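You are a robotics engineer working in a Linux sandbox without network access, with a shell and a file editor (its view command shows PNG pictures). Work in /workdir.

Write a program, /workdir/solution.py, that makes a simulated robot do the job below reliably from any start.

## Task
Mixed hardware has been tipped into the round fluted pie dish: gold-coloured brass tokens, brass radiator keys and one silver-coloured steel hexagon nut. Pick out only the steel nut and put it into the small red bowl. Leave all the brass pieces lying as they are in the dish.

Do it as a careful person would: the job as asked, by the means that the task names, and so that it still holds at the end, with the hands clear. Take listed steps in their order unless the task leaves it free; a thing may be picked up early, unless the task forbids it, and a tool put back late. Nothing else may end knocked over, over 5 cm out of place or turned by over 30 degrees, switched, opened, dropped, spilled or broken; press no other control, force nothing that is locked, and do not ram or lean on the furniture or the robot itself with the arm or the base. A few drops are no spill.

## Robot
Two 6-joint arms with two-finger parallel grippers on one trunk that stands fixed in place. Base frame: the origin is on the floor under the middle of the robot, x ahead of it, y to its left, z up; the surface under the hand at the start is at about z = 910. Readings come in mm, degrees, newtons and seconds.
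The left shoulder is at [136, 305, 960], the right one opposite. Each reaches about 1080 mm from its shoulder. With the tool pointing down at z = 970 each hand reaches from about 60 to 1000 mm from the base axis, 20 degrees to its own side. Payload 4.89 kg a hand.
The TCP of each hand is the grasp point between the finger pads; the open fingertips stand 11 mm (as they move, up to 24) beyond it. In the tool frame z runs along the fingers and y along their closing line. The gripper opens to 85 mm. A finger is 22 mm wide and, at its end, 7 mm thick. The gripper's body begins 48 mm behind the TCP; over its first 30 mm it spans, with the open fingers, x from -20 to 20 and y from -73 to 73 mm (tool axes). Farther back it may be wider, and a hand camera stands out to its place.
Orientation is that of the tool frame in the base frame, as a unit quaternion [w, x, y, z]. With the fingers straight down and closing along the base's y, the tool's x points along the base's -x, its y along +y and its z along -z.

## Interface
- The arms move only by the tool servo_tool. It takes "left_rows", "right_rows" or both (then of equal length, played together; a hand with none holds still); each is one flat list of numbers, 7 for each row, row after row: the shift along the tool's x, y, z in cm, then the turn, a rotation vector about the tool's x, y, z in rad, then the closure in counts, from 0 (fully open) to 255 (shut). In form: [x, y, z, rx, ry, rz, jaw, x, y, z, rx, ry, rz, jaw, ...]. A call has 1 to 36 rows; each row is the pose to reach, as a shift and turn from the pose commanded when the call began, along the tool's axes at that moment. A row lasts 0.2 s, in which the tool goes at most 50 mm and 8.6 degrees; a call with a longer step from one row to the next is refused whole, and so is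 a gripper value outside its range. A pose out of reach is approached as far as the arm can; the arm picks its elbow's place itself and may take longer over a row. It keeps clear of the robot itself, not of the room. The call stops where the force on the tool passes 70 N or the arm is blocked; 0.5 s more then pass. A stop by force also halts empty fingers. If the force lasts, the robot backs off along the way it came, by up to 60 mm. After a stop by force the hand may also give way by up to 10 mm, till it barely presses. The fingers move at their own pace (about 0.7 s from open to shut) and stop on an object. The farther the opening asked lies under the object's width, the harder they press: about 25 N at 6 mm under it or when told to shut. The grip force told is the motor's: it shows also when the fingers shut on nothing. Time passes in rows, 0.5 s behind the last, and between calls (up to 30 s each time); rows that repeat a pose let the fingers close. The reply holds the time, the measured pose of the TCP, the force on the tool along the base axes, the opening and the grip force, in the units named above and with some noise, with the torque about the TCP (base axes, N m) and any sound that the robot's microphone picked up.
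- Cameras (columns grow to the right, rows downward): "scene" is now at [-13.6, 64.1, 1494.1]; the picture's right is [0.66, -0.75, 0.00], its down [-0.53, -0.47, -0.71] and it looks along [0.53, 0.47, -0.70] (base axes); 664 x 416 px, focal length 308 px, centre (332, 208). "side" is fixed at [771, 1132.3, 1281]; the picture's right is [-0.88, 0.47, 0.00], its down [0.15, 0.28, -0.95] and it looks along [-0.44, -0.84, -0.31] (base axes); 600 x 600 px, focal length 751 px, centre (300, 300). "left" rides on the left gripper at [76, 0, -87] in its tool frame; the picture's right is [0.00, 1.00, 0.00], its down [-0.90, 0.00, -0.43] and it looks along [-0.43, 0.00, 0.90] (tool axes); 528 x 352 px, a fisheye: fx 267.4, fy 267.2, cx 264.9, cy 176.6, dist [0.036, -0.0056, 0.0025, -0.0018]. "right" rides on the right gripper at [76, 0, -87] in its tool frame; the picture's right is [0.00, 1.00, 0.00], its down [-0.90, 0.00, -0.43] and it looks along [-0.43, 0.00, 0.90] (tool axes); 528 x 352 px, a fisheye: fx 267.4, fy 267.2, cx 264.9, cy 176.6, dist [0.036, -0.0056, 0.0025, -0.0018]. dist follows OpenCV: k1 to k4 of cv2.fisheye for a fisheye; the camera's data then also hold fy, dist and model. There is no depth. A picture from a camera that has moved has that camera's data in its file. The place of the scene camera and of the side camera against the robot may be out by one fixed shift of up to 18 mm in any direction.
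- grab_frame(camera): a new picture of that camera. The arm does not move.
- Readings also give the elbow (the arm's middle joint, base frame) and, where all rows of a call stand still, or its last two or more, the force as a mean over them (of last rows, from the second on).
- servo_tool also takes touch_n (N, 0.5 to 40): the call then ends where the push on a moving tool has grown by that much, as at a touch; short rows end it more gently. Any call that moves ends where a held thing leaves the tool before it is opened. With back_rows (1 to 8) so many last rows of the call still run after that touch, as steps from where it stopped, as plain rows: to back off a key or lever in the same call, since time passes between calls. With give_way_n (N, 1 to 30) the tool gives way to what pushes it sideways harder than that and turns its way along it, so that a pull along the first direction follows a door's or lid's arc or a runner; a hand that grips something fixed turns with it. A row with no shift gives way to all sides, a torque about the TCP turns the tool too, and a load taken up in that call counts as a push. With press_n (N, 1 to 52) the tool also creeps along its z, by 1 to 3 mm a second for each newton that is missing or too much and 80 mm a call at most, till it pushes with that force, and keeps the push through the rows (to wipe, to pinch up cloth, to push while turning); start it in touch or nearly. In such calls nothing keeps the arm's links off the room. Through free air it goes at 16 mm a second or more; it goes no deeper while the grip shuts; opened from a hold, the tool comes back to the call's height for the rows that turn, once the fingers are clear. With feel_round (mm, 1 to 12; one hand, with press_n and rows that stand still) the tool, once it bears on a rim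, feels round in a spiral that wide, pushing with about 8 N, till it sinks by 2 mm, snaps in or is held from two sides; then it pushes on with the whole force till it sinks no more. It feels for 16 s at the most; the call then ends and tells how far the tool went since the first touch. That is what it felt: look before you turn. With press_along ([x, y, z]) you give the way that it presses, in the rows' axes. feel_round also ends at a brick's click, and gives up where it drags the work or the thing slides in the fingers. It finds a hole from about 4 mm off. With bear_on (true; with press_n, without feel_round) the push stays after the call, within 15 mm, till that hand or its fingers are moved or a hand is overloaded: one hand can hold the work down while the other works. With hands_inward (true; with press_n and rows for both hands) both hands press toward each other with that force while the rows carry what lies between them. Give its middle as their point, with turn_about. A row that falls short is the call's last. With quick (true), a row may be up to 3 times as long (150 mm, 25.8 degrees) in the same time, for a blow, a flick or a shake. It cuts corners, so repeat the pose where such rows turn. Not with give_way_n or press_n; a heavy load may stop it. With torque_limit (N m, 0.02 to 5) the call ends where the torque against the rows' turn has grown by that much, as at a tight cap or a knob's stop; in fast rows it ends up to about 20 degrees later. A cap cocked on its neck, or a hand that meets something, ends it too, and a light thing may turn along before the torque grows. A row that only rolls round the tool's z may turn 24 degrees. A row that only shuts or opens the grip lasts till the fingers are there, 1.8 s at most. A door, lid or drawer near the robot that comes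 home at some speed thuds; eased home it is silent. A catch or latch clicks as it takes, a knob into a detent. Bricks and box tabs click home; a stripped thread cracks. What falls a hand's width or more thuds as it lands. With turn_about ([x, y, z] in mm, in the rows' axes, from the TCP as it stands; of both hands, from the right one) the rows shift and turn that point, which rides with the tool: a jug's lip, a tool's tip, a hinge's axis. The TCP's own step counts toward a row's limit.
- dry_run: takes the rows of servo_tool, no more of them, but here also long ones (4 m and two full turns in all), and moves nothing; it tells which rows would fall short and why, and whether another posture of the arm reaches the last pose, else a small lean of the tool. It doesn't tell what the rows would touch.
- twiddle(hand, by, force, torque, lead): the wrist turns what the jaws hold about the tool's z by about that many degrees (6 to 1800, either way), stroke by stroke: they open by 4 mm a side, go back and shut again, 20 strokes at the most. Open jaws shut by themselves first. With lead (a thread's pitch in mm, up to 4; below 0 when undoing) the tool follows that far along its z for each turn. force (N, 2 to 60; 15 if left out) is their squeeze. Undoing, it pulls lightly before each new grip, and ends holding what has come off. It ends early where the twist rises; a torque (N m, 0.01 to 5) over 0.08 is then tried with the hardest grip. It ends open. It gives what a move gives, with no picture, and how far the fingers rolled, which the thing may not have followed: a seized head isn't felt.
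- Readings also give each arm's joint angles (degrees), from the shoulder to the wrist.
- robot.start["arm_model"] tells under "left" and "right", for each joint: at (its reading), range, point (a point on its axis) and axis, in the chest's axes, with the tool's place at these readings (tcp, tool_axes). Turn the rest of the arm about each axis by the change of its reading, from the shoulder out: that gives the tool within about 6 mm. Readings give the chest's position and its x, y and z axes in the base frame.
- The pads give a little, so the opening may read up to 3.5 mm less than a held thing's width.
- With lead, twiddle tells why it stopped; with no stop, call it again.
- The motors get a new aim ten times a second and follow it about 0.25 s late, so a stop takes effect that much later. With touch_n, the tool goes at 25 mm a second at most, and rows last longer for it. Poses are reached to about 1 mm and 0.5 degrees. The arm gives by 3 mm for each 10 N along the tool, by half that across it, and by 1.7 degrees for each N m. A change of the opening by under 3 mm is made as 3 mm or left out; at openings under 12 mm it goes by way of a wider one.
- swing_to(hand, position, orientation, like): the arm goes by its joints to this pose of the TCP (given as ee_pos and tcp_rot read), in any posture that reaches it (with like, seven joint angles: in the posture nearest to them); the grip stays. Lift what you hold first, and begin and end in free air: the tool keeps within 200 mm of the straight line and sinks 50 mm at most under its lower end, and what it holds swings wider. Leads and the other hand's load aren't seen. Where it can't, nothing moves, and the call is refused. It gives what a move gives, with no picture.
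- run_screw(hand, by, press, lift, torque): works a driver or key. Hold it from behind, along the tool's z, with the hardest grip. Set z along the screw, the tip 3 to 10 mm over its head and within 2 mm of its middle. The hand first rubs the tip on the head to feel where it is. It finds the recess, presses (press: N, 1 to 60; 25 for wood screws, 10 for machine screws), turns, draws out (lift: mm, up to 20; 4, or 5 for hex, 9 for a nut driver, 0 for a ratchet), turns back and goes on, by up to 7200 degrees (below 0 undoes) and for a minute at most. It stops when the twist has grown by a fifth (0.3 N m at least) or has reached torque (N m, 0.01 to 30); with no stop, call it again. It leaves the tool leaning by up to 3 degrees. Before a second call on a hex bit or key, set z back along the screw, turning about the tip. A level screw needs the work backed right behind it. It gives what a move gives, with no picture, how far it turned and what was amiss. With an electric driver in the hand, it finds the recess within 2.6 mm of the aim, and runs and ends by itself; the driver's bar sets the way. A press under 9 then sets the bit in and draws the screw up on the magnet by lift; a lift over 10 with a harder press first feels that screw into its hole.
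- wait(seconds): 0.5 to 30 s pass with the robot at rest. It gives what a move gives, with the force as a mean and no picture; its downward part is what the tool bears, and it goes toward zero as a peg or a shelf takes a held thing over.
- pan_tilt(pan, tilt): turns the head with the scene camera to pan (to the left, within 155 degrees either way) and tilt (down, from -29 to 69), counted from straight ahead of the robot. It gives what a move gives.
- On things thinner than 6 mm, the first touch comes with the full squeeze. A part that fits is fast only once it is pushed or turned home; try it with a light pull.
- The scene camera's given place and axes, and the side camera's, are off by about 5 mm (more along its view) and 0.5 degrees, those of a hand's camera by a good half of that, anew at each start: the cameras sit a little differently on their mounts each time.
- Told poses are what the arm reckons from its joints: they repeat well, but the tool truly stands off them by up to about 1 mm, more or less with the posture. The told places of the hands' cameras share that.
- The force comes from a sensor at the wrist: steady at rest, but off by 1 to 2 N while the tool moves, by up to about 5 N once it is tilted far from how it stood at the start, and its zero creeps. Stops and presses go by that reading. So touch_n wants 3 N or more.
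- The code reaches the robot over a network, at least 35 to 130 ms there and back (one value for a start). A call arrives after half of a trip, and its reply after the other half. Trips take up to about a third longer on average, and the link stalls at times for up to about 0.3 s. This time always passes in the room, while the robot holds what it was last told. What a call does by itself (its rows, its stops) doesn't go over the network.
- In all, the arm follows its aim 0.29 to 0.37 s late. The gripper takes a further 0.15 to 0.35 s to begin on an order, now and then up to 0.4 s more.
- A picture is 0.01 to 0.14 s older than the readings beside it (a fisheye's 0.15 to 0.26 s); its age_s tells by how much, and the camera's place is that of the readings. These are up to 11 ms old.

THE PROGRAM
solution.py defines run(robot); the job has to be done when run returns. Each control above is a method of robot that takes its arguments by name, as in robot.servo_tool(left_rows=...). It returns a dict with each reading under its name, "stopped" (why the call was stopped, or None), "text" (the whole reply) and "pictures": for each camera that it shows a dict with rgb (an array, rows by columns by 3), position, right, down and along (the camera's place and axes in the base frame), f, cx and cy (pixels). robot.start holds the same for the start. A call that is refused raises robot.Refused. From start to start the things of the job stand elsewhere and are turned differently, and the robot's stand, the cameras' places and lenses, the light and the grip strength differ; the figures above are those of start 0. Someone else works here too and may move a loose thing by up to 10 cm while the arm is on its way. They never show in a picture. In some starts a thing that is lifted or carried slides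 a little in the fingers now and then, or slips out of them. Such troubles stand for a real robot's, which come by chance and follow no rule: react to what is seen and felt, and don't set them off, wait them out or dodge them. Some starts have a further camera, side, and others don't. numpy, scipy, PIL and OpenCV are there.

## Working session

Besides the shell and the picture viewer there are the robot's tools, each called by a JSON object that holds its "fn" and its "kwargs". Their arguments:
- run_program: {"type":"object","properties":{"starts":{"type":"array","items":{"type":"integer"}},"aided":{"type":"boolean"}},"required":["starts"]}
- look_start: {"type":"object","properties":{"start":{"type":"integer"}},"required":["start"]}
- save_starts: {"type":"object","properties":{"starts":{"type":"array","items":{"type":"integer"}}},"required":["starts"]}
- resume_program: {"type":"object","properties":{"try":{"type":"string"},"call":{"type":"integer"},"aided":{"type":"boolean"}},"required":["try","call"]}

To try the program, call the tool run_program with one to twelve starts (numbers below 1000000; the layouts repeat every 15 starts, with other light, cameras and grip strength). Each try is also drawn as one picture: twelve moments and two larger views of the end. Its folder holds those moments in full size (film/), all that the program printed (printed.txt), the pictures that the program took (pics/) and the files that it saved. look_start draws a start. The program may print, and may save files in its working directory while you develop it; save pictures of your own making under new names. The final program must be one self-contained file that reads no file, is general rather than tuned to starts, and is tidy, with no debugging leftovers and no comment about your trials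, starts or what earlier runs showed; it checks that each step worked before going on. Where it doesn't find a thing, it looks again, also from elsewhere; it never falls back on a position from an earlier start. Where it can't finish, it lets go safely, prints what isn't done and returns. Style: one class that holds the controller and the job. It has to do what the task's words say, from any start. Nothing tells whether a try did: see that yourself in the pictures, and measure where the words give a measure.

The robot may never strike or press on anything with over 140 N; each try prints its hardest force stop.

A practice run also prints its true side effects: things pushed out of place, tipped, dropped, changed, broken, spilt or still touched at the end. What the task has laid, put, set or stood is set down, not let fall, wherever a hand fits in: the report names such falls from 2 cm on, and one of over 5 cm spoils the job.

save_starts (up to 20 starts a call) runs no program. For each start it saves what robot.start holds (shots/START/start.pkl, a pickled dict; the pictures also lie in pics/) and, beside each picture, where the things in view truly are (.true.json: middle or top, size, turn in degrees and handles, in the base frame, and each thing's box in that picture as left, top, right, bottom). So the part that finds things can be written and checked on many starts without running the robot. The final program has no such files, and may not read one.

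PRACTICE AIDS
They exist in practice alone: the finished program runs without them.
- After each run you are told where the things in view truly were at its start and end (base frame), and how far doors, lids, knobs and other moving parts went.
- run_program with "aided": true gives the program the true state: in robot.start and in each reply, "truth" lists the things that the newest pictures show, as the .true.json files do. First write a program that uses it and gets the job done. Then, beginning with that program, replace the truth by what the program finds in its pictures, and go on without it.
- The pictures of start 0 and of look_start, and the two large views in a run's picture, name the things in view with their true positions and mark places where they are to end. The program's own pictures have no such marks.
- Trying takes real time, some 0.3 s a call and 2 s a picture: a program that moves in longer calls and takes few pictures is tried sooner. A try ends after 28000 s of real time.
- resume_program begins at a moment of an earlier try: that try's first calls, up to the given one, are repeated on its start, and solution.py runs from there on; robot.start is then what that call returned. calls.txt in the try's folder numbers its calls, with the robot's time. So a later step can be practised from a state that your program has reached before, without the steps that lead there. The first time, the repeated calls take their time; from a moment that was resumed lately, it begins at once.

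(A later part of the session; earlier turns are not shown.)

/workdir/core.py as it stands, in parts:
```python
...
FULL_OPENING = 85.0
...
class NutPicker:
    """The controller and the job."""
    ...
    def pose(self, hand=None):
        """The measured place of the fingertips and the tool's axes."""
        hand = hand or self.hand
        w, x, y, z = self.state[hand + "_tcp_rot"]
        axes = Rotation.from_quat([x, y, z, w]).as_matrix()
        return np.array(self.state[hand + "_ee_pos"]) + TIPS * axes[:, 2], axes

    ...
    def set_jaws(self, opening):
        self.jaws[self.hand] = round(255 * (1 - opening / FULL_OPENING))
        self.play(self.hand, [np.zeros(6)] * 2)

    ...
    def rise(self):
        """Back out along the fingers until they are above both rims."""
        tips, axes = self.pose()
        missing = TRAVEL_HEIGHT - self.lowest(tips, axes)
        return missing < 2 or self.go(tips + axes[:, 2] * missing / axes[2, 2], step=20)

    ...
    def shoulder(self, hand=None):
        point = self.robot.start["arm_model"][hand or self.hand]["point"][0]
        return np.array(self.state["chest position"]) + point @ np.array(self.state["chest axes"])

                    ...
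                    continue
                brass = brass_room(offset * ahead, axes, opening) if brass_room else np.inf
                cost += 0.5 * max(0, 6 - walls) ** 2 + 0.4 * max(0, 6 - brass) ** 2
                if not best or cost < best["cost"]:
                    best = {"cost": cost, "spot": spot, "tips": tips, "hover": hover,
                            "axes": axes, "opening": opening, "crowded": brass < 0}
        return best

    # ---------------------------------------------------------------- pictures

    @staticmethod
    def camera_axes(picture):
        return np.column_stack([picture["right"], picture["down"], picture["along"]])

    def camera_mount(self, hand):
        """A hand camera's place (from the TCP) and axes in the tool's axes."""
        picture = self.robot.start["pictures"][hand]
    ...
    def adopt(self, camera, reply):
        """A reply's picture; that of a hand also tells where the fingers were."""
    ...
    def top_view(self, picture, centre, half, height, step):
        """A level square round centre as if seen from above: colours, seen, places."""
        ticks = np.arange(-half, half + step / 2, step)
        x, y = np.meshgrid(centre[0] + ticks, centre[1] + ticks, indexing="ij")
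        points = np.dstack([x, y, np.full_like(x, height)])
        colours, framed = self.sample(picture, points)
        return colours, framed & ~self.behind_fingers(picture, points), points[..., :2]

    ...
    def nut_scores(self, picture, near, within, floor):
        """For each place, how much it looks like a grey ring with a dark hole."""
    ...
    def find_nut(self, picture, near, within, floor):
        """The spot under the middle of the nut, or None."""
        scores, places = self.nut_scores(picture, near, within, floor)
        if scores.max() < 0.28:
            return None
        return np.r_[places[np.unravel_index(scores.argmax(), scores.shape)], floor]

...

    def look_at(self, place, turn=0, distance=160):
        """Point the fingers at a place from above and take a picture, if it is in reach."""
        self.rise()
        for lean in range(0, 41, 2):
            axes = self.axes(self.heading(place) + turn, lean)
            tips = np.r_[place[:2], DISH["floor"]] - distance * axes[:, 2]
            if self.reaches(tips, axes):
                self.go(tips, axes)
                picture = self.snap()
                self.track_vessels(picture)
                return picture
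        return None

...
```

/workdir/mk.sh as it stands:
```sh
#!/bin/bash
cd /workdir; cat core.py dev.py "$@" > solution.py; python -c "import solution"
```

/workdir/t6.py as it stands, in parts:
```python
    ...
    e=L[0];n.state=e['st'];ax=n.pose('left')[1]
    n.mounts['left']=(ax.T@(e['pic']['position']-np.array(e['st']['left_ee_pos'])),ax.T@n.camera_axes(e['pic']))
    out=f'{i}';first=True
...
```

```bash
cd /workdir; cat > data.py <<'E'
import pickle,glob,numpy as np,types
from core import *
S0=pickle.load(open('shots/0/start.pkl','rb'))
def picker(): return NutPicker(types.SimpleNamespace(start=S0))
def entries(pat='runs/*/log.pkl'):
    """pictures in which the nut lies free, with truth"""
    for f in sorted(glob.glob(pat)):
        L=pickle.load(open(f,'rb'));n=picker()
        if L and 'st' in L[0]:
            L=[e for e in L if e['cam']=='left']
            e=L[0];n.state=e['st'];ax=n.pose('left')[1]
            n.mounts['left']=(ax.T@(e['pic']['position']-np.array(e['st']['left_ee_pos'])),ax.T@n.camera_axes(e['pic']))
        for k,e in enumerate(L):
            if 'st' in e:
                n.state=e['st'];pic=n.adopt('left',{'pictures':{'left':e['pic']}})
            else: pic=e['pic']
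            if 'hex nut' not in e['truth'] or 'tool' not in pic: continue
            yield f.split('/')[1].replace('_start','/')+f':{k}',pic,e['truth']
E
cat > t9.py <<'E'
from data import *
import sys
n=picker();crops=[];R=[]
for name,pic,T in entries(*sys.argv[1:2]):
    t=np.array(T['hex nut']['centre'])
    if t[2]>925 or pic['opening']<20: continue
    col,seen,pl=n.top_view(pic,t,20,t[2]+3,0.5)
    if not seen[40,40]: continue
    sc,pl=n.nut_scores(pic,t,170,914);d=np.linalg.norm(pl-t[:2],axis=2)
    a,b=sc[d<8].max(),sc[d>12].max()
    R.append((a,b,name,col.astype('u1'),pic['position'][2],pl[np.unravel_index(np.where(d>12,sc,-9).argmax(),sc.shape)],pic))
print(len(R),'true',np.percentile([r[0] for r in R],[0,5,25,50,100]).round(2),'false',np.percentile([r[1] for r in R],[0,50,75,95,100]).round(2))
def tile(im,*txt):
    im=cv2.resize(im,(140,140),interpolation=cv2.INTER_CUBIC)
    for j,x in enumerate(txt):cv2.putText(im,x,(2,12+122*j),0,0.42,(0,255,0),1)
    return im
ims=[tile(r[3],f'{r[0]:.2f} z{r[4]:.0f}',r[2]) for r in sorted(R,key=lambda r:r[0])[:20]]
ims+=[tile(n.top_view(r[6],r[5],20,920,0.5)[0].astype('u1'),f'F{r[1]:.2f} z{r[4]:.0f}',r[2]) for r in sorted(R,key=lambda r:-r[1])[:20]]
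while len(ims)%10: ims.append(ims[0]*0)
cv2.imwrite('s.png',np.vstack([np.hstack(ims[i:i+10]) for i in range(0,len(ims),10)])[:,:,::-1])
E
python t9.py
```

```text
72 true [0.28 0.41 0.57 0.65 0.81] false [-0.01  0.01  0.02  0.07  0.1 ]
```

View /workdir/s.png

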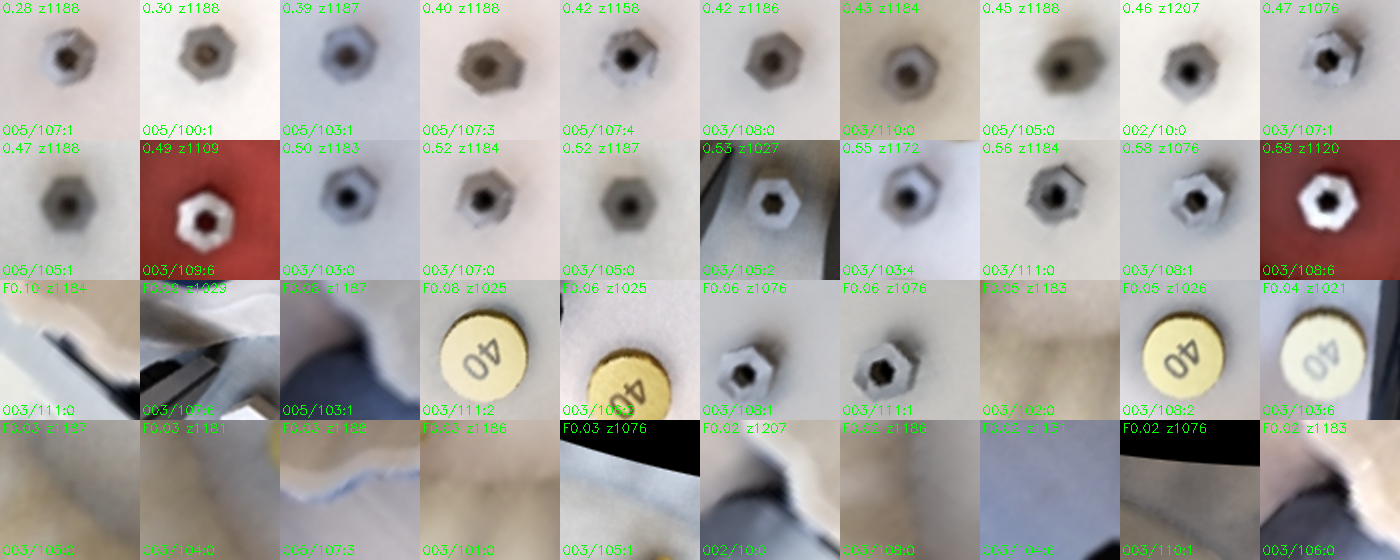

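```bash
cd /workdir; sed -i 's/if scores.max() < 0.28:/if scores.max() < 0.17:/; s/turn=0, distance=160/turn=0, distance=150/' core.py; ./mk.sh
```

```text
(no output)
```

{"fn": "run_program", "kwargs": {"starts": [107], "aided": true}}

```text
start 107: the program ran to its end; ended at 37 s after 23 calls; force stops 0; side effects: none; picture: runs/006_start107/film.png
truly, at the start (base frame, mm): hex nut middle [644.0, -120.0, 920.0], turned -45.0 degrees; dip bowl middle [847.0, 114.0, 930.0], turned -36.0 degrees; dryer token middle [598.0, -166.0, 918.0], turned -45.0 degrees; dryer token middle [580.0, -99.0, 918.0], turned -45.0 degrees; dryer token middle [665.0, -184.0, 918.0], turned -45.0 degrees; pie dish middle [644.0, -120.0, 932.0], turned -45.0 degrees; lettuce heart middle [614.0, -422.0, 933.0], turned -37.0 degrees; lettuce heart middle [560.0, -475.0, 933.0], turned -51.0 degrees; radiator key middle [629.0, -47.0, 921.0], turned 95.0 degrees; radiator key middle [716.0, -137.0, 921.0], turned -15.0 degrees; kitchen scale tare button middle [763.0, -246.0, 929.0], slid to -0.0 (shut 0.0, open 2.0); dryer token middle [689.0, -74.0, 918.0], turned -45.0 degrees; wooden spoon middle [774.0, -366.0, 916.0], turned -45.0 degrees
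truly, at the end (base frame, mm): hex nut middle [845.0, 113.0, 918.0], turned -43.0 degrees; dip bowl middle [847.0, 114.0, 930.0], turned -36.0 degrees; worktop sponge middle [1039.0, 64.0, 925.0]; bean measure middle [944.0, -88.0, 950.0], turned -45.0 degrees; coffee mill crank middle [1047.0, -84.0, 1106.0], turned to -0.0 degrees (shut 0.0, open 360.0); dryer token middle [689.0, -74.0, 918.0], turned -45.0 degrees; radiator key middle [629.0, -47.0, 921.0], turned 95.0 degrees; coffee mill drawer middle [1081.0, -19.0, 941.0], slid to 0.0 (shut 0.0, open 85.0); radiator key middle [716.0, -137.0, 921.0], turned -15.0 degrees; hand coffee mill middle [1096.0, -35.0, 992.0], turned -135.0 degrees; pie dish middle [644.0, -120.0, 932.0], turned -45.0 degrees; glass middle [1153.0, 121.0, 955.0], turned -45.0 degrees; dryer token middle [580.0, -99.0, 918.0], turned -45.0 degrees; dryer token middle [665.0, -184.0, 918.0], turned -45.0 degrees; baking chest top drawer middle [1017.0, 184.0, 755.0], slid to 0.0 (shut 0.0, open 400.0); kitchen scale tare button middle [763.0, -246.0, 929.0], slid to -0.0 (shut 0.0, open 2.0)
truly, parts that move: kitchen scale tare button slides from 0 (shut) to 2 (open) mm: -0 at the start, -0 to -0 on the way, -0 at the end; coffee mill crank turns from 0 (shut) to 360 (open) degrees: -0 at the start, -0 to -0 on the way, -0 at the end; coffee mill drawer slides from 0 (shut) to 85 (open) mm: 0 at the start, 0 to 0 on the way, 0 at the end; baking chest top drawer slides from 0 (shut) to 400 (open) mm: 0 at the start, 0 to 0 on the way, 0 at the end; bowl cupboard drawer slides from 0 (shut) to 400 (open) mm: 0 at the start, 0 to 0 on the way, 0 at the end
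Done: the nut lies in the red bowl.
t 36.9 pics 7 picks 1
```

```bash
cd /workdir; cut -c1-210 $(ls -d runs/*_start107 | tail -1)/log.txt
```

```text
   3.0   play r 7  [ 324.7 -155.2 1205.9] open 85.1 F [-0.1, 0.1, 0.1] 
   3.0 survey () -> None (array([ 643.54630828, -122.39645479]), array([839.96484018, 114.03515982]))
   5.9   play l 11  [ 830.3  117.7 1066.5] open 85.1 F [0.0, 0.4, 0.2] 
   5.9  snap 0 left true nut [644.0, -120.0, 920.0] 0 bowl [847.0, 114.0, 930.0]
   5.9 find_rim ({'opening': 85.1}, {'rim': 951.0}, [840.0, 114.0], 120) -> [843.1, 113.2] 
   5.9 look_at ([840.0, 114.0],) -> {'opening': 85.1} 
   7.1   play l 2  [ 830.1  117.9 1066.7] open 85.1 F [-0.2, 0.3, -0.2] 
   9.6   play l 9  [ 643.5 -122.3 1068. ] open 85.1 F [-0.4, 0.4, -0.2] 
   9.6  snap 1 left true nut [644.0, -120.0, 920.0] 0 bowl [847.0, 114.0, 930.0]
   9.6 find_rim ({'opening': 85.1}, {'rim': 955.0}, [643.5, -122.4], 120) -> [640.4, -121.5] 
   9.6 look_at ([643.5, -122.4], 0) -> {'opening': 85.1} 
   9.6 find_nut ({'opening': 85.1}, [643.5, -122.4], 170, 914.0) -> [639.5, -120.4, 914.0] 
   9.6 find_nut ({'opening': 85.1}, [639.5, -120.4, 914.0], 15, 917.0) -> [639.0, -119.9, 917.0] 
   9.6 search ([643.5, -122.4],) -> ([639.0, -119.9, 917.0], {'opening': 85.1}) 
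   9.6 plan ([639.0, -119.9, 917.0], (34.0, 28.0, 24.0), 'fn') -> {'cost': 0.0, 'tips': [639.0, -119.9, 917.0], 'axes': [0.0, 0.0, -1.0], 'opening': 34.0, 'crowded': 0.0} 
  11.5   play l 2  [ 643.4 -122.6 1068. ] open 34.0 F [-0.1, 0.6, -0.2] 
  13.0   play l 4  [ 638.2 -120.   967. ] open 34.0 F [-0.2, 0.4, 0.0] 
  13.0  snap 2 left true nut [644.0, -120.0, 920.0] 0 bowl [847.0, 114.0, 930.0]
  13.0 calibrate ({'opening': 34.0},) -> None [-0.5  1.2 -0. ]
  13.0 find_nut ({'opening': 34.0}, [639.0, -119.9, 917.0], 14, 917.0) -> [642.5, -119.9, 917.0] 
  17.7   play l 23 {'touch_n': 4} [ 643.1 -119.8  915.9] open 34.4 F [0.0, 0.2, 0.5] stopped in row 20 (left hand): the force on the tool changed by as much as was asked; the commanded pose now l
  17.7 touch_down ([642.5, -119.9, 917.0],) -> 915.9 
  17.7  snap 3 left true nut [644.0, -120.0, 920.0] 0 bowl [847.0, 114.0, 930.0]
  17.7 find_nut ({'opening': 34.4}, [642.5, -119.9, 917.0], 20, 917.0) -> [642.5, -119.4, 917.0] 
  18.9   play l 2  [ 643.  -120.3  916.8] open 34.0 F [0.2, 0.6, -0.2] 
  20.6   play l 2  [ 643.  -120.3  916.9] open 16.7 F [0.2, 0.3, 0.2] 
  22.1   play l 4  [ 643.1 -120.1  967.8] open 16.7 F [-0.1, 0.5, 0.1] 
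  22.1 pick ([639.0, -119.9, 917.0], {'opening': 85.1}) -> True 
  22.1 plan ([843.1, 113.2, 914.0], (28.0,)) -> {'cost': 0.0, 'tips': [843.1, 113.2, 914.0], 'axes': [0.0, 0.0, -1.0], 'opening': 28.0, 'crowded': 0.0} 
  25.6   play l 14  [842.7 114.2 966.3] open 16.7 F [0.2, 0.0, -0.6] 
  25.6  snap 4 left true nut [843.0, 114.0, 970.0] 0 bowl [847.0, 114.0, 930.0]
  25.6 find_rim ({'opening': 16.7}, {'rim': 951.0}, [843.1, 113.2], 120) -> [844.6, 113.0] 
  29.9   play l 23 {'touch_n': 4} [844.7 112.7 914.3] open 15.6 F [-0.2, 0.4, 0.6] stopped in row 18 (left hand): the force on the tool changed by as much as was asked; the commanded pose now l
  29.9 touch_down ([844.6, 113.0, 914.0],) -> 914.3 
  29.9  snap 5 left true nut [845.0, 113.0, 918.0] 0 bowl [847.0, 114.0, 930.0]
  29.9 inside_bowl () -> True 
  31.7   play l 2  [844.8 112.8 914.3] open 27.6 F [0.0, 0.3, 0.0] 
  31.7 place () -> True 
  33.2   play l 4  [844.9 112.6 967. ] open 27.6 F [-0.1, 0.2, -0.4] 
  35.4   play l 2  [844.9 112.7 966.9] open 85.1 F [0.3, 0.5, -0.3] 
  36.9   play l 4  [ 834.4  117.1 1066.7] open 85.1 F [0.0, 0.0, 0.0] 
  36.9  snap 6 left true nut [845.0, 113.0, 918.0] 0 bowl [847.0, 114.0, 930.0]
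  36.9 find_rim ({'opening': 85.1}, {'rim': 951.0}, [844.6, 113.0], 120) -> [843.7, 114.5] 
  36.9 look_at ([844.6, 113.0], 0) -> {'opening': 85.1} 
  36.9 find_nut ({'opening': 85.1}, [844.6, 113.0], 170, 914.0) -> [843.6, 112.0, 914.0] 
  36.9 find_nut ({'opening': 85.1}, [843.6, 112.0, 914.0], 15, 914.0) -> [844.1, 112.0, 914.0] 
  36.9 search ([844.6, 113.0],) -> ([844.1, 112.0, 914.0], {'opening': 85.1}) 
```

```bash
cd /workdir; python - <<'E'
s=open('core.py').read()
s=s.replace('''        self.rise()
        self.set_jaws(FULL_OPENING)
        for turn''','''        self.rise()
        self.jaws[self.hand] = 0
        for turn''')
open('core.py','w').write(s)
E
./mk.sh
cat > summ.py <<'E'
import sys,glob,re,pickle,numpy as np
for d in sorted(glob.glob('runs/'+sys.argv[1]+'*')):
    L=pickle.load(open(d+'/log.pkl','rb'));t=open(d+'/log.txt').read()
    if 'hex nut' not in L[-1]['truth']: print(d,t.count('pick (')); continue
    n0,n1=L[0]['truth'].get('hex nut'),L[-1]['truth']['hex nut'];b0,b1=L[0]['truth']['dip bowl'],L[-1]['truth']['dip bowl']
    print(d[5:],'nut-bowl',np.subtract(n1['centre'],b1['centre'])[:2],n1['centre'][2],'bowl moved',np.subtract(b1['centre'],b0['centre'])[:2],'picks',t.count(' pick ('),'pics',len(L),'open',re.findall(r'open (1\d\.\d)',t)[:1],'cal',re.findall(r'calibrate.*-> None (.*)',t),'t',L[-1]['clock'])
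E
```

```text
(no output)
```

{"fn": "run_program", "kwargs": {"starts": [200,201,202,203,204,205,206,207,208,209,210,211], "aided": true}}

```text
start 200: the program ran to its end; ended at 31 s after 20 calls; force stops 0; side effects: none; picture: runs/007_start200/film.png
truly, at the start (base frame, mm): hex nut middle [679.0, -85.0, 920.0], turned -45.0 degrees; dip bowl middle [842.0, 51.0, 930.0], turned -143.0 degrees; radiator key middle [664.0, -12.0, 921.0], turned 95.0 degrees; dryer token middle [615.0, -64.0, 918.0], turned -45.0 degrees; dryer token middle [633.0, -131.0, 918.0], turned -45.0 degrees; pie dish middle [679.0, -85.0, 932.0], turned -45.0 degrees
truly, at the end (base frame, mm): hex nut middle [840.0, 53.0, 918.0], turned -31.0 degrees; dip bowl middle [842.0, 51.0, 930.0], turned -143.0 degrees; dryer token middle [725.0, -39.0, 918.0], turned -45.0 degrees; bean measure middle [979.0, -53.0, 950.0], turned -45.0 degrees; radiator key middle [664.0, -12.0, 921.0], turned 95.0 degrees; radiator key middle [752.0, -101.0, 921.0], turned -15.0 degrees; pie dish middle [679.0, -85.0, 932.0], turned -45.0 degrees; coffee mill crank middle [1083.0, -49.0, 1106.0], turned to -0.0 degrees (shut 0.0, open 360.0); dryer token middle [700.0, -148.0, 918.0], turned -45.0 degrees; dryer token middle [615.0, -64.0, 918.0], turned -45.0 degrees; worktop sponge middle [1075.0, 99.0, 925.0]; kitchen scale tare button middle [798.0, -211.0, 929.0], slid to -0.0 (shut 0.0, open 2.0); dryer token middle [633.0, -131.0, 918.0], turned -45.0 degrees; coffee mill drawer middle [1116.0, 15.0, 941.0], slid to 0.0 (shut 0.0, open 85.0); hand coffee mill middle [1131.0, 0.0, 992.0], turned -135.0 degrees; kitchen scale middle [898.0, -233.0, 919.0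], turned -135.0 degrees
truly, parts that move: coffee mill crank turns from 0 (shut) to 360 (open) degrees: -0 at the start, -0 to -0 on the way, -0 at the end; kitchen scale tare button slides from 0 (shut) to 2 (open) mm: -0 at the start, -0 to -0 on the way, -0 at the end; coffee mill drawer slides from 0 (shut) to 85 (open) mm: 0 at the start, 0 to 0 on the way, 0 at the end; bowl cupboard drawer slides from 0 (shut) to 400 (open) mm: 0 at the start, 0 to 0 on the way, 0 at the end
Done: the nut lies in the red bowl.
t 30.6 pics 7 picks 1

start 201: the program ran to its end; ended at 34 s after 21 calls; force stops 0; side effects: none; picture: runs/007_start201/film.png
truly, at the start (base frame, mm): hex nut middle [679.0, -85.0, 920.0], turned -45.0 degrees; dip bowl middle [928.0, 127.0, 930.0], turned 83.0 degrees; dryer token middle [615.0, -64.0, 918.0], turned -45.0 degrees; dryer token middle [633.0, -131.0, 918.0], turned -45.0 degrees; pie dish middle [679.0, -85.0, 932.0], turned -45.0 degrees; radiator key middle [664.0, -12.0, 921.0], turned 95.0 degrees; dryer token middle [700.0, -148.0, 918.0], turned -45.0 degrees; dryer token middle [725.0, -39.0, 918.0], turned -45.0 degrees; radiator key middle [752.0, -101.0, 921.0], turned -15.0 degrees; lettuce heart middle [649.0, -387.0, 933.0], turned -37.0 degrees; lettuce heart middle [596.0, -440.0, 933.0], turned -51.0 degrees; kitchen scale tare button middle [798.0, -211.0, 929.0], slid to -0.0 (shut 0.0, open 2.0)
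truly, at the end (base frame, mm): hex nut middle [929.0, 124.0, 918.0], turned -27.0 degrees; dip bowl middle [928.0, 127.0, 930.0], turned 83.0 degrees; worktop sponge middle [1075.0, 99.0, 925.0]; bean measure middle [979.0, -53.0, 950.0], turned -45.0 degrees; coffee mill crank middle [1083.0, -49.0, 1106.0], turned to -0.0 degrees (shut 0.0, open 360.0); coffee mill drawer middle [1116.0, 15.0, 941.0], slid to 0.0 (shut 0.0, open 85.0); dryer token middle [725.0, -39.0, 918.0], turned -45.0 degrees; hand coffee mill middle [1131.0, 0.0, 992.0], turned -135.0 degrees; radiator key middle [664.0, -12.0, 921.0], turned 95.0 degrees; radiator key middle [752.0, -101.0, 921.0], turned -15.0 degrees; glass middle [1188.0, 156.0, 955.0], turned -45.0 degrees; pie dish middle [679.0, -85.0, 932.0], turned -45.0 degrees; baking chest top drawer middle [1052.0, 219.0, 755.0], slid to 0.0 (shut 0.0, open 400.0); dryer token middle [615.0, -64.0, 918.0], turned -45.0 degrees; dryer token middle [700.0, -148.0, 918.0], turned -45.0 degrees; kitchen scale tare button middle [798.0, -211.0, 929.0], slid to -0.0 (shut 0.0, open 2.0)
truly, parts that move: kitchen scale tare button slides from 0 (shut) to 2 (open) mm: -0 at the start, -0 to -0 on the way, -0 at the end; coffee mill crank turns from 0 (shut) to 360 (open) degrees: -0 at the start, -0 to -0 on the way, -0 at the end; coffee mill drawer slides from 0 (shut) to 85 (open) mm: 0 at the start, 0 to 0 on the way, 0 at the end; baking chest top drawer slides from 0 (shut) to 400 (open) mm: 0 at the start, 0 to 0 on the way, 0 at the end; bowl cupboard drawer slides from 0 (shut) to 400 (open) mm: 0 at the start, 0 to 0 on the way, 0 at the end
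Done: the nut lies in the red bowl.
t 33.9 pics 7 picks 1

start 202: the program ran to its end; ended at 36 s after 21 calls; force stops 0; side effects: none; picture: runs/007_start202/film.png
truly, at the start (base frame, mm): hex nut middle [679.0, -85.0, 920.0], turned -45.0 degrees; dip bowl middle [955.0, 198.0, 930.0], turned -11.0 degrees; dryer token middle [633.0, -131.0, 918.0], turned -45.0 degrees; dryer token middle [615.0, -64.0, 918.0], turned -45.0 degrees; radiator key middle [664.0, -12.0, 921.0], turned 95.0 degrees; pie dish middle [679.0, -85.0, 932.0], turned -45.0 degrees; dryer token middle [700.0, -148.0, 918.0], turned -45.0 degrees; dryer token middle [725.0, -39.0, 918.0], turned -45.0 degrees; lettuce heart middle [649.0, -387.0, 933.0], turned -37.0 degrees; lettuce heart middle [596.0, -440.0, 933.0], turned -51.0 degrees; radiator key middle [752.0, -101.0, 921.0], turned -15.0 degrees
truly, at the end (base frame, mm): hex nut middle [954.0, 197.0, 918.0], turned -22.0 degrees; dip bowl middle [955.0, 198.0, 930.0], turned -11.0 degrees; worktop sponge middle [1075.0, 99.0, 925.0]; bean measure middle [979.0, -53.0, 950.0], turned -45.0 degrees; coffee mill crank middle [1083.0, -49.0, 1106.0], turned to -0.0 degrees (shut 0.0, open 360.0); glass middle [1188.0, 156.0, 955.0], turned -45.0 degrees; coffee mill drawer middle [1116.0, 15.0, 941.0], slid to 0.0 (shut 0.0, open 85.0); hand coffee mill middle [1131.0, 0.0, 992.0], turned -135.0 degrees; dryer token middle [725.0, -39.0, 918.0], turned -45.0 degrees; baking chest top drawer middle [1052.0, 219.0, 755.0], slid to 0.0 (shut 0.0, open 400.0); radiator key middle [664.0, -12.0, 921.0], turned 95.0 degrees; radiator key middle [752.0, -101.0, 921.0], turned -15.0 degrees;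 pie dish middle [679.0, -85.0, 932.0], turned -45.0 degrees; dryer token middle [615.0, -64.0, 918.0], turned -45.0 degrees; dryer token middle [633.0, -131.0, 918.0], turned -45.0 degrees; dryer token middle [700.0, -148.0, 918.0], turned -45.0 degrees
truly, parts that move: coffee mill crank turns from 0 (shut) to 360 (open) degrees: -0 at the start, -0 to -0 on the way, -0 at the end; coffee mill drawer slides from 0 (shut) to 85 (open) mm: 0 at the start, 0 to 0 on the way, 0 at the end; baking chest top drawer slides from 0 (shut) to 400 (open) mm: 0 at the start, 0 to 0 on the way, 0 at the end; kitchen scale tare button slides from 0 (shut) to 2 (open) mm: -0 at the start, -0 to -0 on the way, -0 at the end; bowl cupboard drawer slides from 0 (shut) to 400 (open) mm: 0 at the start, 0 to 0 on the way, 0 at the end
Done: the nut lies in the red bowl.
t 35.6 pics 7 picks 1

start 203: the program ran to its end; ended at 37 s after 25 calls; force stops 0; side effects: none; picture: runs/007_start203/film.png
truly, at the start (base frame, mm): hex nut middle [714.0, -49.0, 920.0], turned -45.0 degrees; dip bowl middle [913.0, 90.0, 930.0], turned -125.0 degrees; radiator key middle [699.0, 24.0, 921.0], turned 95.0 degrees; dryer token middle [651.0, -28.0, 918.0], turned -45.0 degrees; pie dish middle [714.0, -49.0, 932.0], turned -45.0 degrees; dryer token middle [760.0, -3.0, 918.0], turned -45.0 degrees; dryer token middle [668.0, -95.0, 918.0], turned -45.0 degrees; radiator key middle [787.0, -66.0, 921.0], turned -15.0 degrees; dryer token middle [735.0, -113.0, 918.0], turned -45.0 degrees
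truly, at the end (base frame, mm): hex nut middle [915.0, 90.0, 918.0], turned -72.0 degrees; dip bowl middle [913.0, 90.0, 930.0], turned -125.0 degrees; bean measure middle [1015.0, -17.0, 950.0], turned -45.0 degrees; dryer token middle [760.0, -3.0, 918.0], turned -45.0 degrees; radiator key middle [787.0, -66.0, 921.0], turned -15.0 degrees; radiator key middle [699.0, 24.0, 921.0], turned 95.0 degrees; coffee mill crank middle [1118.0, -13.0, 1106.0], turned to -0.0 degrees (shut 0.0, open 360.0); pie dish middle [714.0, -49.0, 932.0], turned -45.0 degrees; worktop sponge middle [1110.0, 135.0, 925.0]; dryer token middle [735.0, -113.0, 918.0], turned -45.0 degrees; coffee mill drawer middle [1151.0, 51.0, 941.0], slid to 0.0 (shut 0.0, open 85.0); dryer token middle [651.0, -28.0, 918.0], turned -45.0 degrees; hand coffee mill middle [1167.0, 36.0, 992.0], turned -135.0 degrees; kitchen scale tare button middle [834.0, -176.0, 929.0], slid to -0.0 (shut 0.0, open 2.0); dryer token middle [668.0, -95.0, 918.0], turned -45.0 degrees; kitchen scale middle [933.0, -198.0, 919.0], turned -135.0 degrees
truly, parts that move: coffee mill crank turns from 0 (shut) to 360 (open) degrees: -0 at the start, -0 to -0 on the way, -0 at the end; coffee mill drawer slides from 0 (shut) to 85 (open) mm: 0 at the start, 0 to 0 on the way, 0 at the end; kitchen scale tare button slides from 0 (shut) to 2 (open) mm: -0 at the start, -0 to -0 on the way, -0 at the end; bowl cupboard drawer slides from 0 (shut) to 400 (open) mm: 0 at the start, 0 to 0 on the way, 0 at the end; baking chest top drawer slides from 0 (shut) to 400 (open) mm: 0 at the start, 0 to 0 on the way, 0 at the end
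Done: the nut lies in the red bowl.
t 37.4 pics 9 picks 2

start 204: the program ran to its end; ended at 41 s after 27 calls; force stops 0; side effects: none; picture: runs/007_start204/film.png
truly, at the start (base frame, mm): hex nut middle [644.0, -120.0, 920.0], turned -45.0 degrees; dip bowl middle [854.0, 136.0, 930.0], turned 170.0 degrees; dryer token middle [598.0, -166.0, 918.0], turned -45.0 degrees; dryer token middle [580.0, -99.0, 918.0], turned -45.0 degrees; pie dish middle [644.0, -120.0, 932.0], turned -45.0 degrees; dryer token middle [665.0, -184.0, 918.0], turned -45.0 degrees; radiator key middle [629.0, -47.0, 921.0], turned 95.0 degrees; lettuce heart middle [614.0, -422.0, 933.0], turned -37.0 degrees; lettuce heart middle [560.0, -475.0, 933.0], turned -51.0 degrees; radiator key middle [716.0, -137.0, 921.0], turned -15.0 degrees; dryer token middle [689.0, -74.0, 918.0], turned -45.0 degrees
truly, at the end (base frame, mm): hex nut middle [855.0, 135.0, 918.0], turned -22.0 degrees; dip bowl middle [854.0, 136.0, 930.0], turned 170.0 degrees; worktop sponge middle [1039.0, 64.0, 925.0]; bean measure middle [944.0, -88.0, 950.0], turned -45.0 degrees; coffee mill crank middle [1047.0, -84.0, 1106.0], turned to -0.0 degrees (shut 0.0, open 360.0); dryer token middle [689.0, -74.0, 918.0], turned -45.0 degrees; coffee mill drawer middle [1081.0, -19.0, 941.0], slid to 0.0 (shut 0.0, open 85.0); radiator key middle [629.0, -47.0, 921.0], turned 95.0 degrees; hand coffee mill middle [1096.0, -35.0, 992.0], turned -135.0 degrees; glass middle [1153.0, 121.0, 955.0], turned -45.0 degrees; radiator key middle [716.0, -137.0, 921.0], turned -15.0 degrees; pie dish middle [644.0, -120.0, 932.0], turned -45.0 degrees; baking chest top drawer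 middle [1017.0, 184.0, 755.0], slid to 0.0 (shut 0.0, open 400.0); dryer token middle [580.0, -99.0, 918.0], turned -45.0 degrees; dryer token middle [665.0, -184.0, 918.0], turned -45.0 degrees; dryer token middle [598.0, -166.0, 918.0], turned -45.0 degrees
truly, parts that move: coffee mill crank turns from 0 (shut) to 360 (open) degrees: -0 at the start, -0 to -0 on the way, -0 at the end; coffee mill drawer slides from 0 (shut) to 85 (open) mm: 0 at the start, 0 to 0 on the way, 0 at the end; baking chest top drawer slides from 0 (shut) to 400 (open) mm: 0 at the start, 0 to 0 on the way, 0 at the end; kitchen scale tare button slides from 0 (shut) to 2 (open) mm: -0 at the start, -0 to -0 on the way, -0 at the end; bowl cupboard drawer slides from 0 (shut) to 400 (open) mm: 0 at the start, 0 to 0 on the way, 0 at the end
Done: the nut lies in the red bowl.
t 40.5 pics 10 picks 1

start 205: the program ran to its end; ended at 33 s after 20 calls; force stops 0; side effects: none; picture: runs/007_start205/film.png
truly, at the start (base frame, mm): hex nut middle [679.0, -85.0, 920.0], turned -45.0 degrees; dip bowl middle [911.0, 32.0, 930.0], turned 156.0 degrees; dryer token middle [633.0, -131.0, 918.0], turned -45.0 degrees; dryer token middle [615.0, -63.0, 918.0], turned -45.0 degrees; radiator key middle [664.0, -11.0, 921.0], turned 95.0 degrees; pie dish middle [679.0, -85.0, 932.0], turned -45.0 degrees; lettuce heart middle [596.0, -440.0, 933.0], turned -51.0 degrees; dryer token middle [700.0, -148.0, 918.0], turned -45.0 degrees
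truly, at the end (base frame, mm): hex nut middle [914.0, 28.0, 918.0], turned -47.0 degrees; dip bowl middle [911.0, 32.0, 930.0], turned 156.0 degrees; bean measure middle [979.0, -53.0, 950.0], turned -45.0 degrees; dryer token middle [725.0, -39.0, 918.0], turned -45.0 degrees; coffee mill crank middle [1083.0, -48.0, 1106.0], turned to -0.0 degrees (shut 0.0, open 360.0); radiator key middle [752.0, -101.0, 921.0], turned -15.0 degrees; radiator key middle [664.0, -11.0, 921.0], turned 95.0 degrees; worktop sponge middle [1075.0, 99.0, 925.0]; pie dish middle [679.0, -85.0, 932.0], turned -45.0 degrees; coffee mill drawer middle [1116.0, 16.0, 941.0], slid to 0.0 (shut 0.0, open 85.0); hand coffee mill middle [1131.0, 0.0, 992.0], turned -135.0 degrees; dryer token middle [700.0, -148.0, 918.0], turned -45.0 degrees; kitchen scale tare button middle [798.0, -211.0, 929.0], slid to -0.0 (shut 0.0, open 2.0); dryer token middle [615.0, -63.0, 918.0], turned -45.0 degrees; kitchen scale middle [898.0, -233.0, 919.0], turned -135.0 degrees; dryer token middle [633.0, -131.0, 918.0], turned -45.0 degrees
truly, parts that move: coffee mill crank turns from 0 (shut) to 360 (open) degrees: -0 at the start, -0 to -0 on the way, -0 at the end; coffee mill drawer slides from 0 (shut) to 85 (open) mm: 0 at the start, 0 to 0 on the way, 0 at the end; kitchen scale tare button slides from 0 (shut) to 2 (open) mm: -0 at the start, -0 to -0 on the way, -0 at the end; bowl cupboard drawer slides from 0 (shut) to 400 (open) mm: 0 at the start, 0 to 0 on the way, 0 at the end; baking chest top drawer slides from 0 (shut) to 400 (open) mm: 0 at the start, 0 to 0 on the way, 0 at the end
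Done: the nut lies in the red bowl.
t 32.4 pics 7 picks 1

start 206: the program ran to its end; ended at 34 s after 21 calls; force stops 0; side effects: none; picture: runs/007_start206/film.png
truly, at the start (base frame, mm): hex nut middle [643.0, -120.0, 920.0], turned -45.0 degrees; dip bowl middle [826.0, 107.0, 930.0], turned 159.0 degrees; dryer token middle [598.0, -166.0, 918.0], turned -45.0 degrees; dryer token middle [580.0, -99.0, 918.0], turned -45.0 degrees; pie dish middle [643.0, -120.0, 932.0], turned -45.0 degrees; dryer token middle [665.0, -184.0, 918.0], turned -45.0 degrees; radiator key middle [628.0, -47.0, 921.0], turned 95.0 degrees; radiator key middle [716.0, -137.0, 921.0], turned -15.0 degrees; dryer token middle [689.0, -74.0, 918.0], turned -45.0 degrees; lettuce heart middle [614.0, -422.0, 933.0], turned -37.0 degrees; kitchen scale tare button middle [763.0, -247.0, 929.0], slid to -0.0 (shut 0.0, open 2.0); lettuce heart middle [560.0, -476.0, 933.0], turned -51.0 degrees; wooden spoon middle [774.0, -366.0, 916.0], turned -45.0 degrees; bowl cupboard drawer middle [592.0, -241.0, 755.0], slid to 0.0 (shut 0.0, open 400.0); kitchen scale middle [863.0, -269.0, 919.0], turned -135.0 degrees
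truly, at the end (base frame, mm): hex nut middle [825.0, 105.0, 918.0], turned -25.0 degrees; dip bowl middle [826.0, 107.0, 930.0], turned 159.0 degrees; bean measure middle [944.0, -88.0, 950.0], turned -45.0 degrees; worktop sponge middle [1039.0, 64.0, 925.0]; dryer token middle [689.0, -74.0, 918.0], turned -45.0 degrees; coffee mill crank middle [1047.0, -84.0, 1106.0], turned to -0.0 degrees (shut 0.0, open 360.0); radiator key middle [628.0, -47.0, 921.0], turned 95.0 degrees; radiator key middle [716.0, -137.0, 921.0], turned -15.0 degrees; coffee mill drawer middle [1081.0, -20.0, 941.0], slid to 0.0 (shut 0.0, open 85.0); pie dish middle [643.0, -120.0, 932.0], turned -45.0 degrees; hand coffee mill middle [1096.0, -35.0, 992.0], turned -135.0 degrees; dryer token middle [580.0, -99.0, 918.0], turned -45.0 degrees; glass middle [1153.0, 120.0, 955.0], turned -45.0 degrees; dryer token middle [598.0, -166.0, 918.0], turned -45.0 degrees; dryer token middle [665.0, -184.0, 918.0], turned -45.0 degrees; kitchen scale tare button middle [763.0, -247.0, 929.0], slid to -0.0 (shut 0.0, open 2.0)
truly, parts that move: kitchen scale tare button slides from 0 (shut) to 2 (open) mm: -0 at the start, -0 to -0 on the way, -0 at the end; bowl cupboard drawer slides from 0 (shut) to 400 (open) mm: 0 at the start, 0 to 0 on the way, 0 at the end; coffee mill crank turns from 0 (shut) to 360 (open) degrees: -0 at the start, -0 to -0 on the way, -0 at the end; coffee mill drawer slides from 0 (shut) to 85 (open) mm: 0 at the start, 0 to 0 on the way, 0 at the end; baking chest top drawer slides from 0 (shut) to 400 (open) mm: 0 at the start, 0 to 0 on the way, 0 at the end
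Done: the nut lies in the red bowl.
t 34.1 pics 7 picks 1

start 207: the program ran to its end; ended at 33 s after 21 calls; force stops 0; side effects: none; picture: runs/007_start207/film.png
truly, at the start (base frame, mm): hex nut middle [679.0, -85.0, 920.0], turned -45.0 degrees; dip bowl middle [837.0, 177.0, 930.0], turned 86.0 degrees; dryer token middle [633.0, -131.0, 918.0], turned -45.0 degrees; dryer token middle [615.0, -64.0, 918.0], turned -45.0 degrees; pie dish middle [679.0, -85.0, 932.0], turned -45.0 degrees; dryer token middle [700.0, -148.0, 918.0], turned -45.0 degrees; radiator key middle [664.0, -12.0, 921.0], turned 95.0 degrees; lettuce heart middle [649.0, -387.0, 933.0], turned -37.0 degrees; dryer token middle [725.0, -39.0, 918.0], turned -45.0 degrees; radiator key middle [752.0, -101.0, 921.0], turned -15.0 degrees; lettuce heart middle [596.0, -440.0, 933.0], turned -51.0 degrees
truly, at the end (base frame, mm): hex nut middle [836.0, 173.0, 918.0], turned -24.0 degrees; dip bowl middle [837.0, 177.0, 930.0], turned 86.0 degrees; dryer token middle [725.0, -39.0, 918.0], turned -45.0 degrees; worktop sponge middle [1075.0, 99.0, 925.0]; bean measure middle [979.0, -53.0, 950.0], turned -45.0 degrees; radiator key middle [664.0, -12.0, 921.0], turned 95.0 degrees; coffee mill crank middle [1083.0, -49.0, 1106.0], turned to -0.0 degrees (shut 0.0, open 360.0); radiator key middle [752.0, -101.0, 921.0], turned -15.0 degrees; pie dish middle [679.0, -85.0, 932.0], turned -45.0 degrees; coffee mill drawer middle [1116.0, 15.0, 941.0], slid to 0.0 (shut 0.0, open 85.0); dryer token middle [615.0, -64.0, 918.0], turned -45.0 degrees; hand coffee mill middle [1131.0, 0.0, 992.0], turned -135.0 degrees; glass middle [1188.0, 156.0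, 955.0], turned -45.0 degrees; dryer token middle [700.0, -148.0, 918.0], turned -45.0 degrees; baking chest top drawer middle [1052.0, 219.0, 755.0], slid to 0.0 (shut 0.0, open 400.0); dryer token middle [633.0, -131.0, 918.0], turned -45.0 degrees
truly, parts that move: coffee mill crank turns from 0 (shut) to 360 (open) degrees: -0 at the start, -0 to -0 on the way, -0 at the end; coffee mill drawer slides from 0 (shut) to 85 (open) mm: 0 at the start, 0 to 0 on the way, 0 at the end; baking chest top drawer slides from 0 (shut) to 400 (open) mm: 0 at the start, 0 to 0 on the way, 0 at the end; kitchen scale tare button slides from 0 (shut) to 2 (open) mm: -0 at the start, -0 to -0 on the way, -0 at the end; bowl cupboard drawer slides from 0 (shut) to 400 (open) mm: 0 at the start, 0 to 0 on the way, 0 at the end
Done: the nut lies in the red bowl.
t 32.9 pics 7 picks 1

start 208: the program ran to its end; ended at 43 s after 28 calls; force stops 0; side effects: none; picture: runs/007_start208/film.png
truly, at the start (base frame, mm): hex nut middle [679.0, -85.0, 920.0], turned -45.0 degrees; dip bowl middle [913.0, 77.0, 930.0], turned -50.0 degrees; dryer token middle [633.0, -131.0, 918.0], turned -45.0 degrees; dryer token middle [615.0, -64.0, 918.0], turned -45.0 degrees
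truly, at the end (base frame, mm): hex nut middle [914.0, 78.0, 918.0], turned -46.0 degrees; dip bowl middle [913.0, 77.0, 930.0], turned -50.0 degrees; bean measure middle [979.0, -53.0, 950.0], turned -45.0 degrees; coffee mill crank middle [1083.0, -49.0, 1106.0], turned to -0.0 degrees (shut 0.0, open 360.0); worktop sponge middle [1075.0, 99.0, 925.0]; dryer token middle [725.0, -39.0, 918.0], turned -45.0 degrees; radiator key middle [752.0, -101.0, 921.0], turned -15.0 degrees; coffee mill drawer middle [1116.0, 15.0, 941.0], slid to 0.0 (shut 0.0, open 85.0); radiator key middle [664.0, -12.0, 921.0], turned 95.0 degrees; hand coffee mill middle [1131.0, 0.0, 992.0], turned -135.0 degrees; pie dish middle [679.0, -85.0, 932.0], turned -45.0 degrees; dryer token middle [700.0, -148.0, 918.0], turned -45.0 degrees; glass middle [1188.0, 156.0, 955.0], turned -45.0 degrees; dryer token middle [615.0, -64.0, 918.0], turned -45.0 degrees; kitchen scale tare button middle [798.0, -211.0, 929.0], slid to -0.0 (shut 0.0, open 2.0); kitchen scale middle [898.0, -233.0, 919.0], turned -135.0 degrees
truly, parts that move: coffee mill crank turns from 0 (shut) to 360 (open) degrees: -0 at the start, -0 to -0 on the way, -0 at the end; coffee mill drawer slides from 0 (shut) to 85 (open) mm: 0 at the start, 0 to 0 on the way, 0 at the end; kitchen scale tare button slides from 0 (shut) to 2 (open) mm: -0 at the start, -0 to -0 on the way, -0 at the end; bowl cupboard drawer slides from 0 (shut) to 400 (open) mm: 0 at the start, 0 to 0 on the way, 0 at the end; baking chest top drawer slides from 0 (shut) to 400 (open) mm: 0 at the start, 0 to 0 on the way, 0 at the end
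Done: the nut lies in the red bowl.
t 43.2 pics 10 picks 2

start 209: the program ran to its end; ended at 33 s after 20 calls; force stops 0; side effects: none; picture: runs/007_start209/film.png
truly, at the start (base frame, mm): hex nut middle [714.0, -49.0, 920.0], turned -45.0 degrees; dip bowl middle [826.0, 223.0, 930.0], turned -44.0 degrees
truly, at the end (base frame, mm): hex nut middle [826.0, 222.0, 918.0], turned -37.0 degrees; dip bowl middle [826.0, 223.0, 930.0], turned -44.0 degrees; dryer token middle [760.0, -3.0, 918.0], turned -45.0 degrees; radiator key middle [699.0, 24.0, 921.0], turned 95.0 degrees; radiator key middle [787.0, -66.0, 921.0], turned -15.0 degrees; pie dish middle [714.0, -49.0, 932.0], turned -45.0 degrees; bean measure middle [1015.0, -17.0, 950.0], turned -45.0 degrees; worktop sponge middle [1110.0, 135.0, 925.0]; dryer token middle [651.0, -28.0, 918.0], turned -45.0 degrees; coffee mill crank middle [1118.0, -13.0, 1106.0], turned to -0.0 degrees (shut 0.0, open 360.0); dryer token middle [735.0, -113.0, 918.0], turned -45.0 degrees; dryer token middle [668.0, -95.0, 918.0], turned -45.0 degrees; coffee mill drawer middle [1151.0, 51.0, 941.0], slid to 0.0 (shut 0.0, open 85.0); hand coffee mill middle [1167.0, 36.0, 992.0], turned -135.0 degrees; glass middle [1223.0, 191.0, 955.0], turned -45.0 degrees; baking chest top drawer middle [1088.0, 255.0, 755.0], slid to 0.0 (shut 0.0, open 400.0)
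truly, parts that move: coffee mill crank turns from 0 (shut) to 360 (open) degrees: -0 at the start, -0 to -0 on the way, -0 at the end; coffee mill drawer slides from 0 (shut) to 85 (open) mm: 0 at the start, 0 to 0 on the way, 0 at the end; baking chest top drawer slides from 0 (shut) to 400 (open) mm: 0 at the start, 0 to 0 on the way, 0 at the end; kitchen scale tare button slides from 0 (shut) to 2 (open) mm: -0 at the start, -0 to -0 on the way, -0 at the end; bowl cupboard drawer slides from 0 (shut) to 400 (open) mm: 0 at the start, 0 to 0 on the way, 0 at the end
Done: the nut lies in the red bowl.
t 32.6 pics 7 picks 1

start 210: the program ran to its end; ended at 38 s after 25 calls; force stops 0; side effects: none; picture: runs/007_start210/film.png
truly, at the start (base frame, mm): hex nut middle [490.0, 420.0, 920.0], turned 0.0 degrees; dip bowl middle [464.0, 685.0, 930.0], turned -143.0 degrees; radiator key middle [428.0, 461.0, 921.0], turned 140.0 degrees; dryer token middle [490.0, 485.0, 918.0], turned 0.0 degrees; dryer token middle [430.0, 390.0, 918.0], turned 0.0 degrees; pie dish middle [490.0, 420.0, 932.0], turned 0.0 degrees; radiator key middle [553.0, 460.0, 921.0], turned 30.0 degrees; dryer token middle [490.0, 355.0, 918.0], turned 0.0 degrees; fridge door middle [528.0, -344.0, 1262.0], turned to 0.0 degrees (shut 0.0, open 112.0); dryer token middle [550.0, 390.0, 918.0], turned 0.0 degrees; lettuce heart middle [682.0, 110.0, 933.0], turned -6.0 degrees
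truly, at the end (base frame, mm): hex nut middle [463.0, 681.0, 918.0], turned 26.0 degrees; dip bowl middle [464.0, 685.0, 930.0], turned -143.0 degrees; bean measure middle [680.0, 655.0, 950.0], turned 0.0 degrees; dryer token middle [490.0, 485.0, 918.0], turned 0.0 degrees; worktop sponge middle [640.0, 830.0, 925.0]; radiator key middle [428.0, 461.0, 921.0], turned 140.0 degrees; coffee mill crank middle [750.0, 731.0, 1106.0], turned to -0.0 degrees (shut 0.0, open 360.0); radiator key middle [553.0, 460.0, 921.0], turned 30.0 degrees; pie dish middle [490.0, 420.0, 932.0], turned 0.0 degrees; coffee mill drawer middle [728.0, 800.0, 941.0], slid to 0.0 (shut 0.0, open 85.0); hand coffee mill middle [750.0, 800.0, 992.0], turned -90.0 degrees; dryer token middle [430.0, 390.0, 918.0], turned 0.0 degrees; dryer token middle [550.0, 390.0, 918.0], turned 0.0 degrees; kitchen scale tare button middle [664.0, 415.0, 929.0], slid to -0.0 (shut 0.0, open 2.0); glass middle [680.0, 950.0, 955.0], turned 0.0 degrees; dryer token middle [490.0, 355.0, 918.0], turned 0.0 degrees
truly, parts that move: fridge door turns from 0 (shut) to 112 (open) degrees: 0 at the start, 0 to 0 on the way, 0 at the end; coffee mill crank turns from 0 (shut) to 360 (open) degrees: -0 at the start, -0 to -0 on the way, -0 at the end; coffee mill drawer slides from 0 (shut) to 85 (open) mm: 0 at the start, 0 to 0 on the way, 0 at the end; kitchen scale tare button slides from 0 (shut) to 2 (open) mm: -0 at the start, -0 to -0 on the way, -0 at the end; bowl cupboard drawer slides from 0 (shut) to 400 (open) mm: 0 at the start, 0 to 0 on the way, 0 at the end; baking chest top drawer slides from 0 (shut) to 400 (open) mm: 0 at the start, 0 to 0 on the way, 0 at the end
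Done: the nut lies in the red bowl.
t 37.6 pics 9 picks 2

start 211: the program ran to its end; ended at 32 s after 21 calls; force stops 0; side effects: none; picture: runs/007_start211/film.png
truly, at the start (base frame, mm): hex nut middle [679.0, -85.0, 920.0], turned -45.0 degrees; dip bowl middle [837.0, 37.0, 930.0], turned 138.0 degrees; dryer token middle [633.0, -131.0, 918.0], turned -45.0 degrees; dryer token middle [615.0, -64.0, 918.0], turned -45.0 degrees; radiator key middle [664.0, -12.0, 921.0], turned 95.0 degrees; pie dish middle [679.0, -85.0, 932.0], turned -45.0 degrees; dryer token middle [700.0, -148.0, 918.0], turned -45.0 degrees; dryer token middle [725.0, -39.0, 918.0], turned -45.0 degrees; lettuce heart middle [649.0, -387.0, 933.0], turned -37.0 degrees
truly, at the end (base frame, mm): hex nut middle [839.0, 35.0, 918.0], turned -35.0 degrees; dip bowl middle [837.0, 37.0, 930.0], turned 138.0 degrees; dryer token middle [725.0, -39.0, 918.0], turned -45.0 degrees; radiator key middle [752.0, -101.0, 921.0], turned -15.0 degrees; radiator key middle [664.0, -12.0, 921.0], turned 95.0 degrees; bean measure middle [979.0, -53.0, 950.0], turned -45.0 degrees; pie dish middle [679.0, -85.0, 932.0], turned -45.0 degrees; coffee mill crank middle [1083.0, -49.0, 1106.0], turned to -0.0 degrees (shut 0.0, open 360.0); dryer token middle [700.0, -148.0, 918.0], turned -45.0 degrees; dryer token middle [615.0, -64.0, 918.0], turned -45.0 degrees; kitchen scale tare button middle [798.0, -211.0, 929.0], slid to -0.0 (shut 0.0, open 2.0); dryer token middle [633.0, -131.0, 918.0], turned -45.0 degrees; worktop sponge middle [1075.0, 99.0, 925.0]; coffee mill drawer middle [1116.0, 15.0, 941.0], slid to 0.0 (shut 0.0, open 85.0); kitchen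 scale middle [898.0, -233.0, 919.0], turned -135.0 degrees; hand coffee mill middle [1131.0, 0.0, 992.0], turned -135.0 degrees
truly, parts that move: coffee mill crank turns from 0 (shut) to 360 (open) degrees: -0 at the start, -0 to -0 on the way, -0 at the end; kitchen scale tare button slides from 0 (shut) to 2 (open) mm: -0 at the start, -0 to -0 on the way, -0 at the end; coffee mill drawer slides from 0 (shut) to 85 (open) mm: 0 at the start, 0 to 0 on the way, 0 at the end; bowl cupboard drawer slides from 0 (shut) to 400 (open) mm: 0 at the start, 0 to 0 on the way, 0 at the end
Done: the nut lies in the red bowl.
t 31.9 pics 7 picks 1
```

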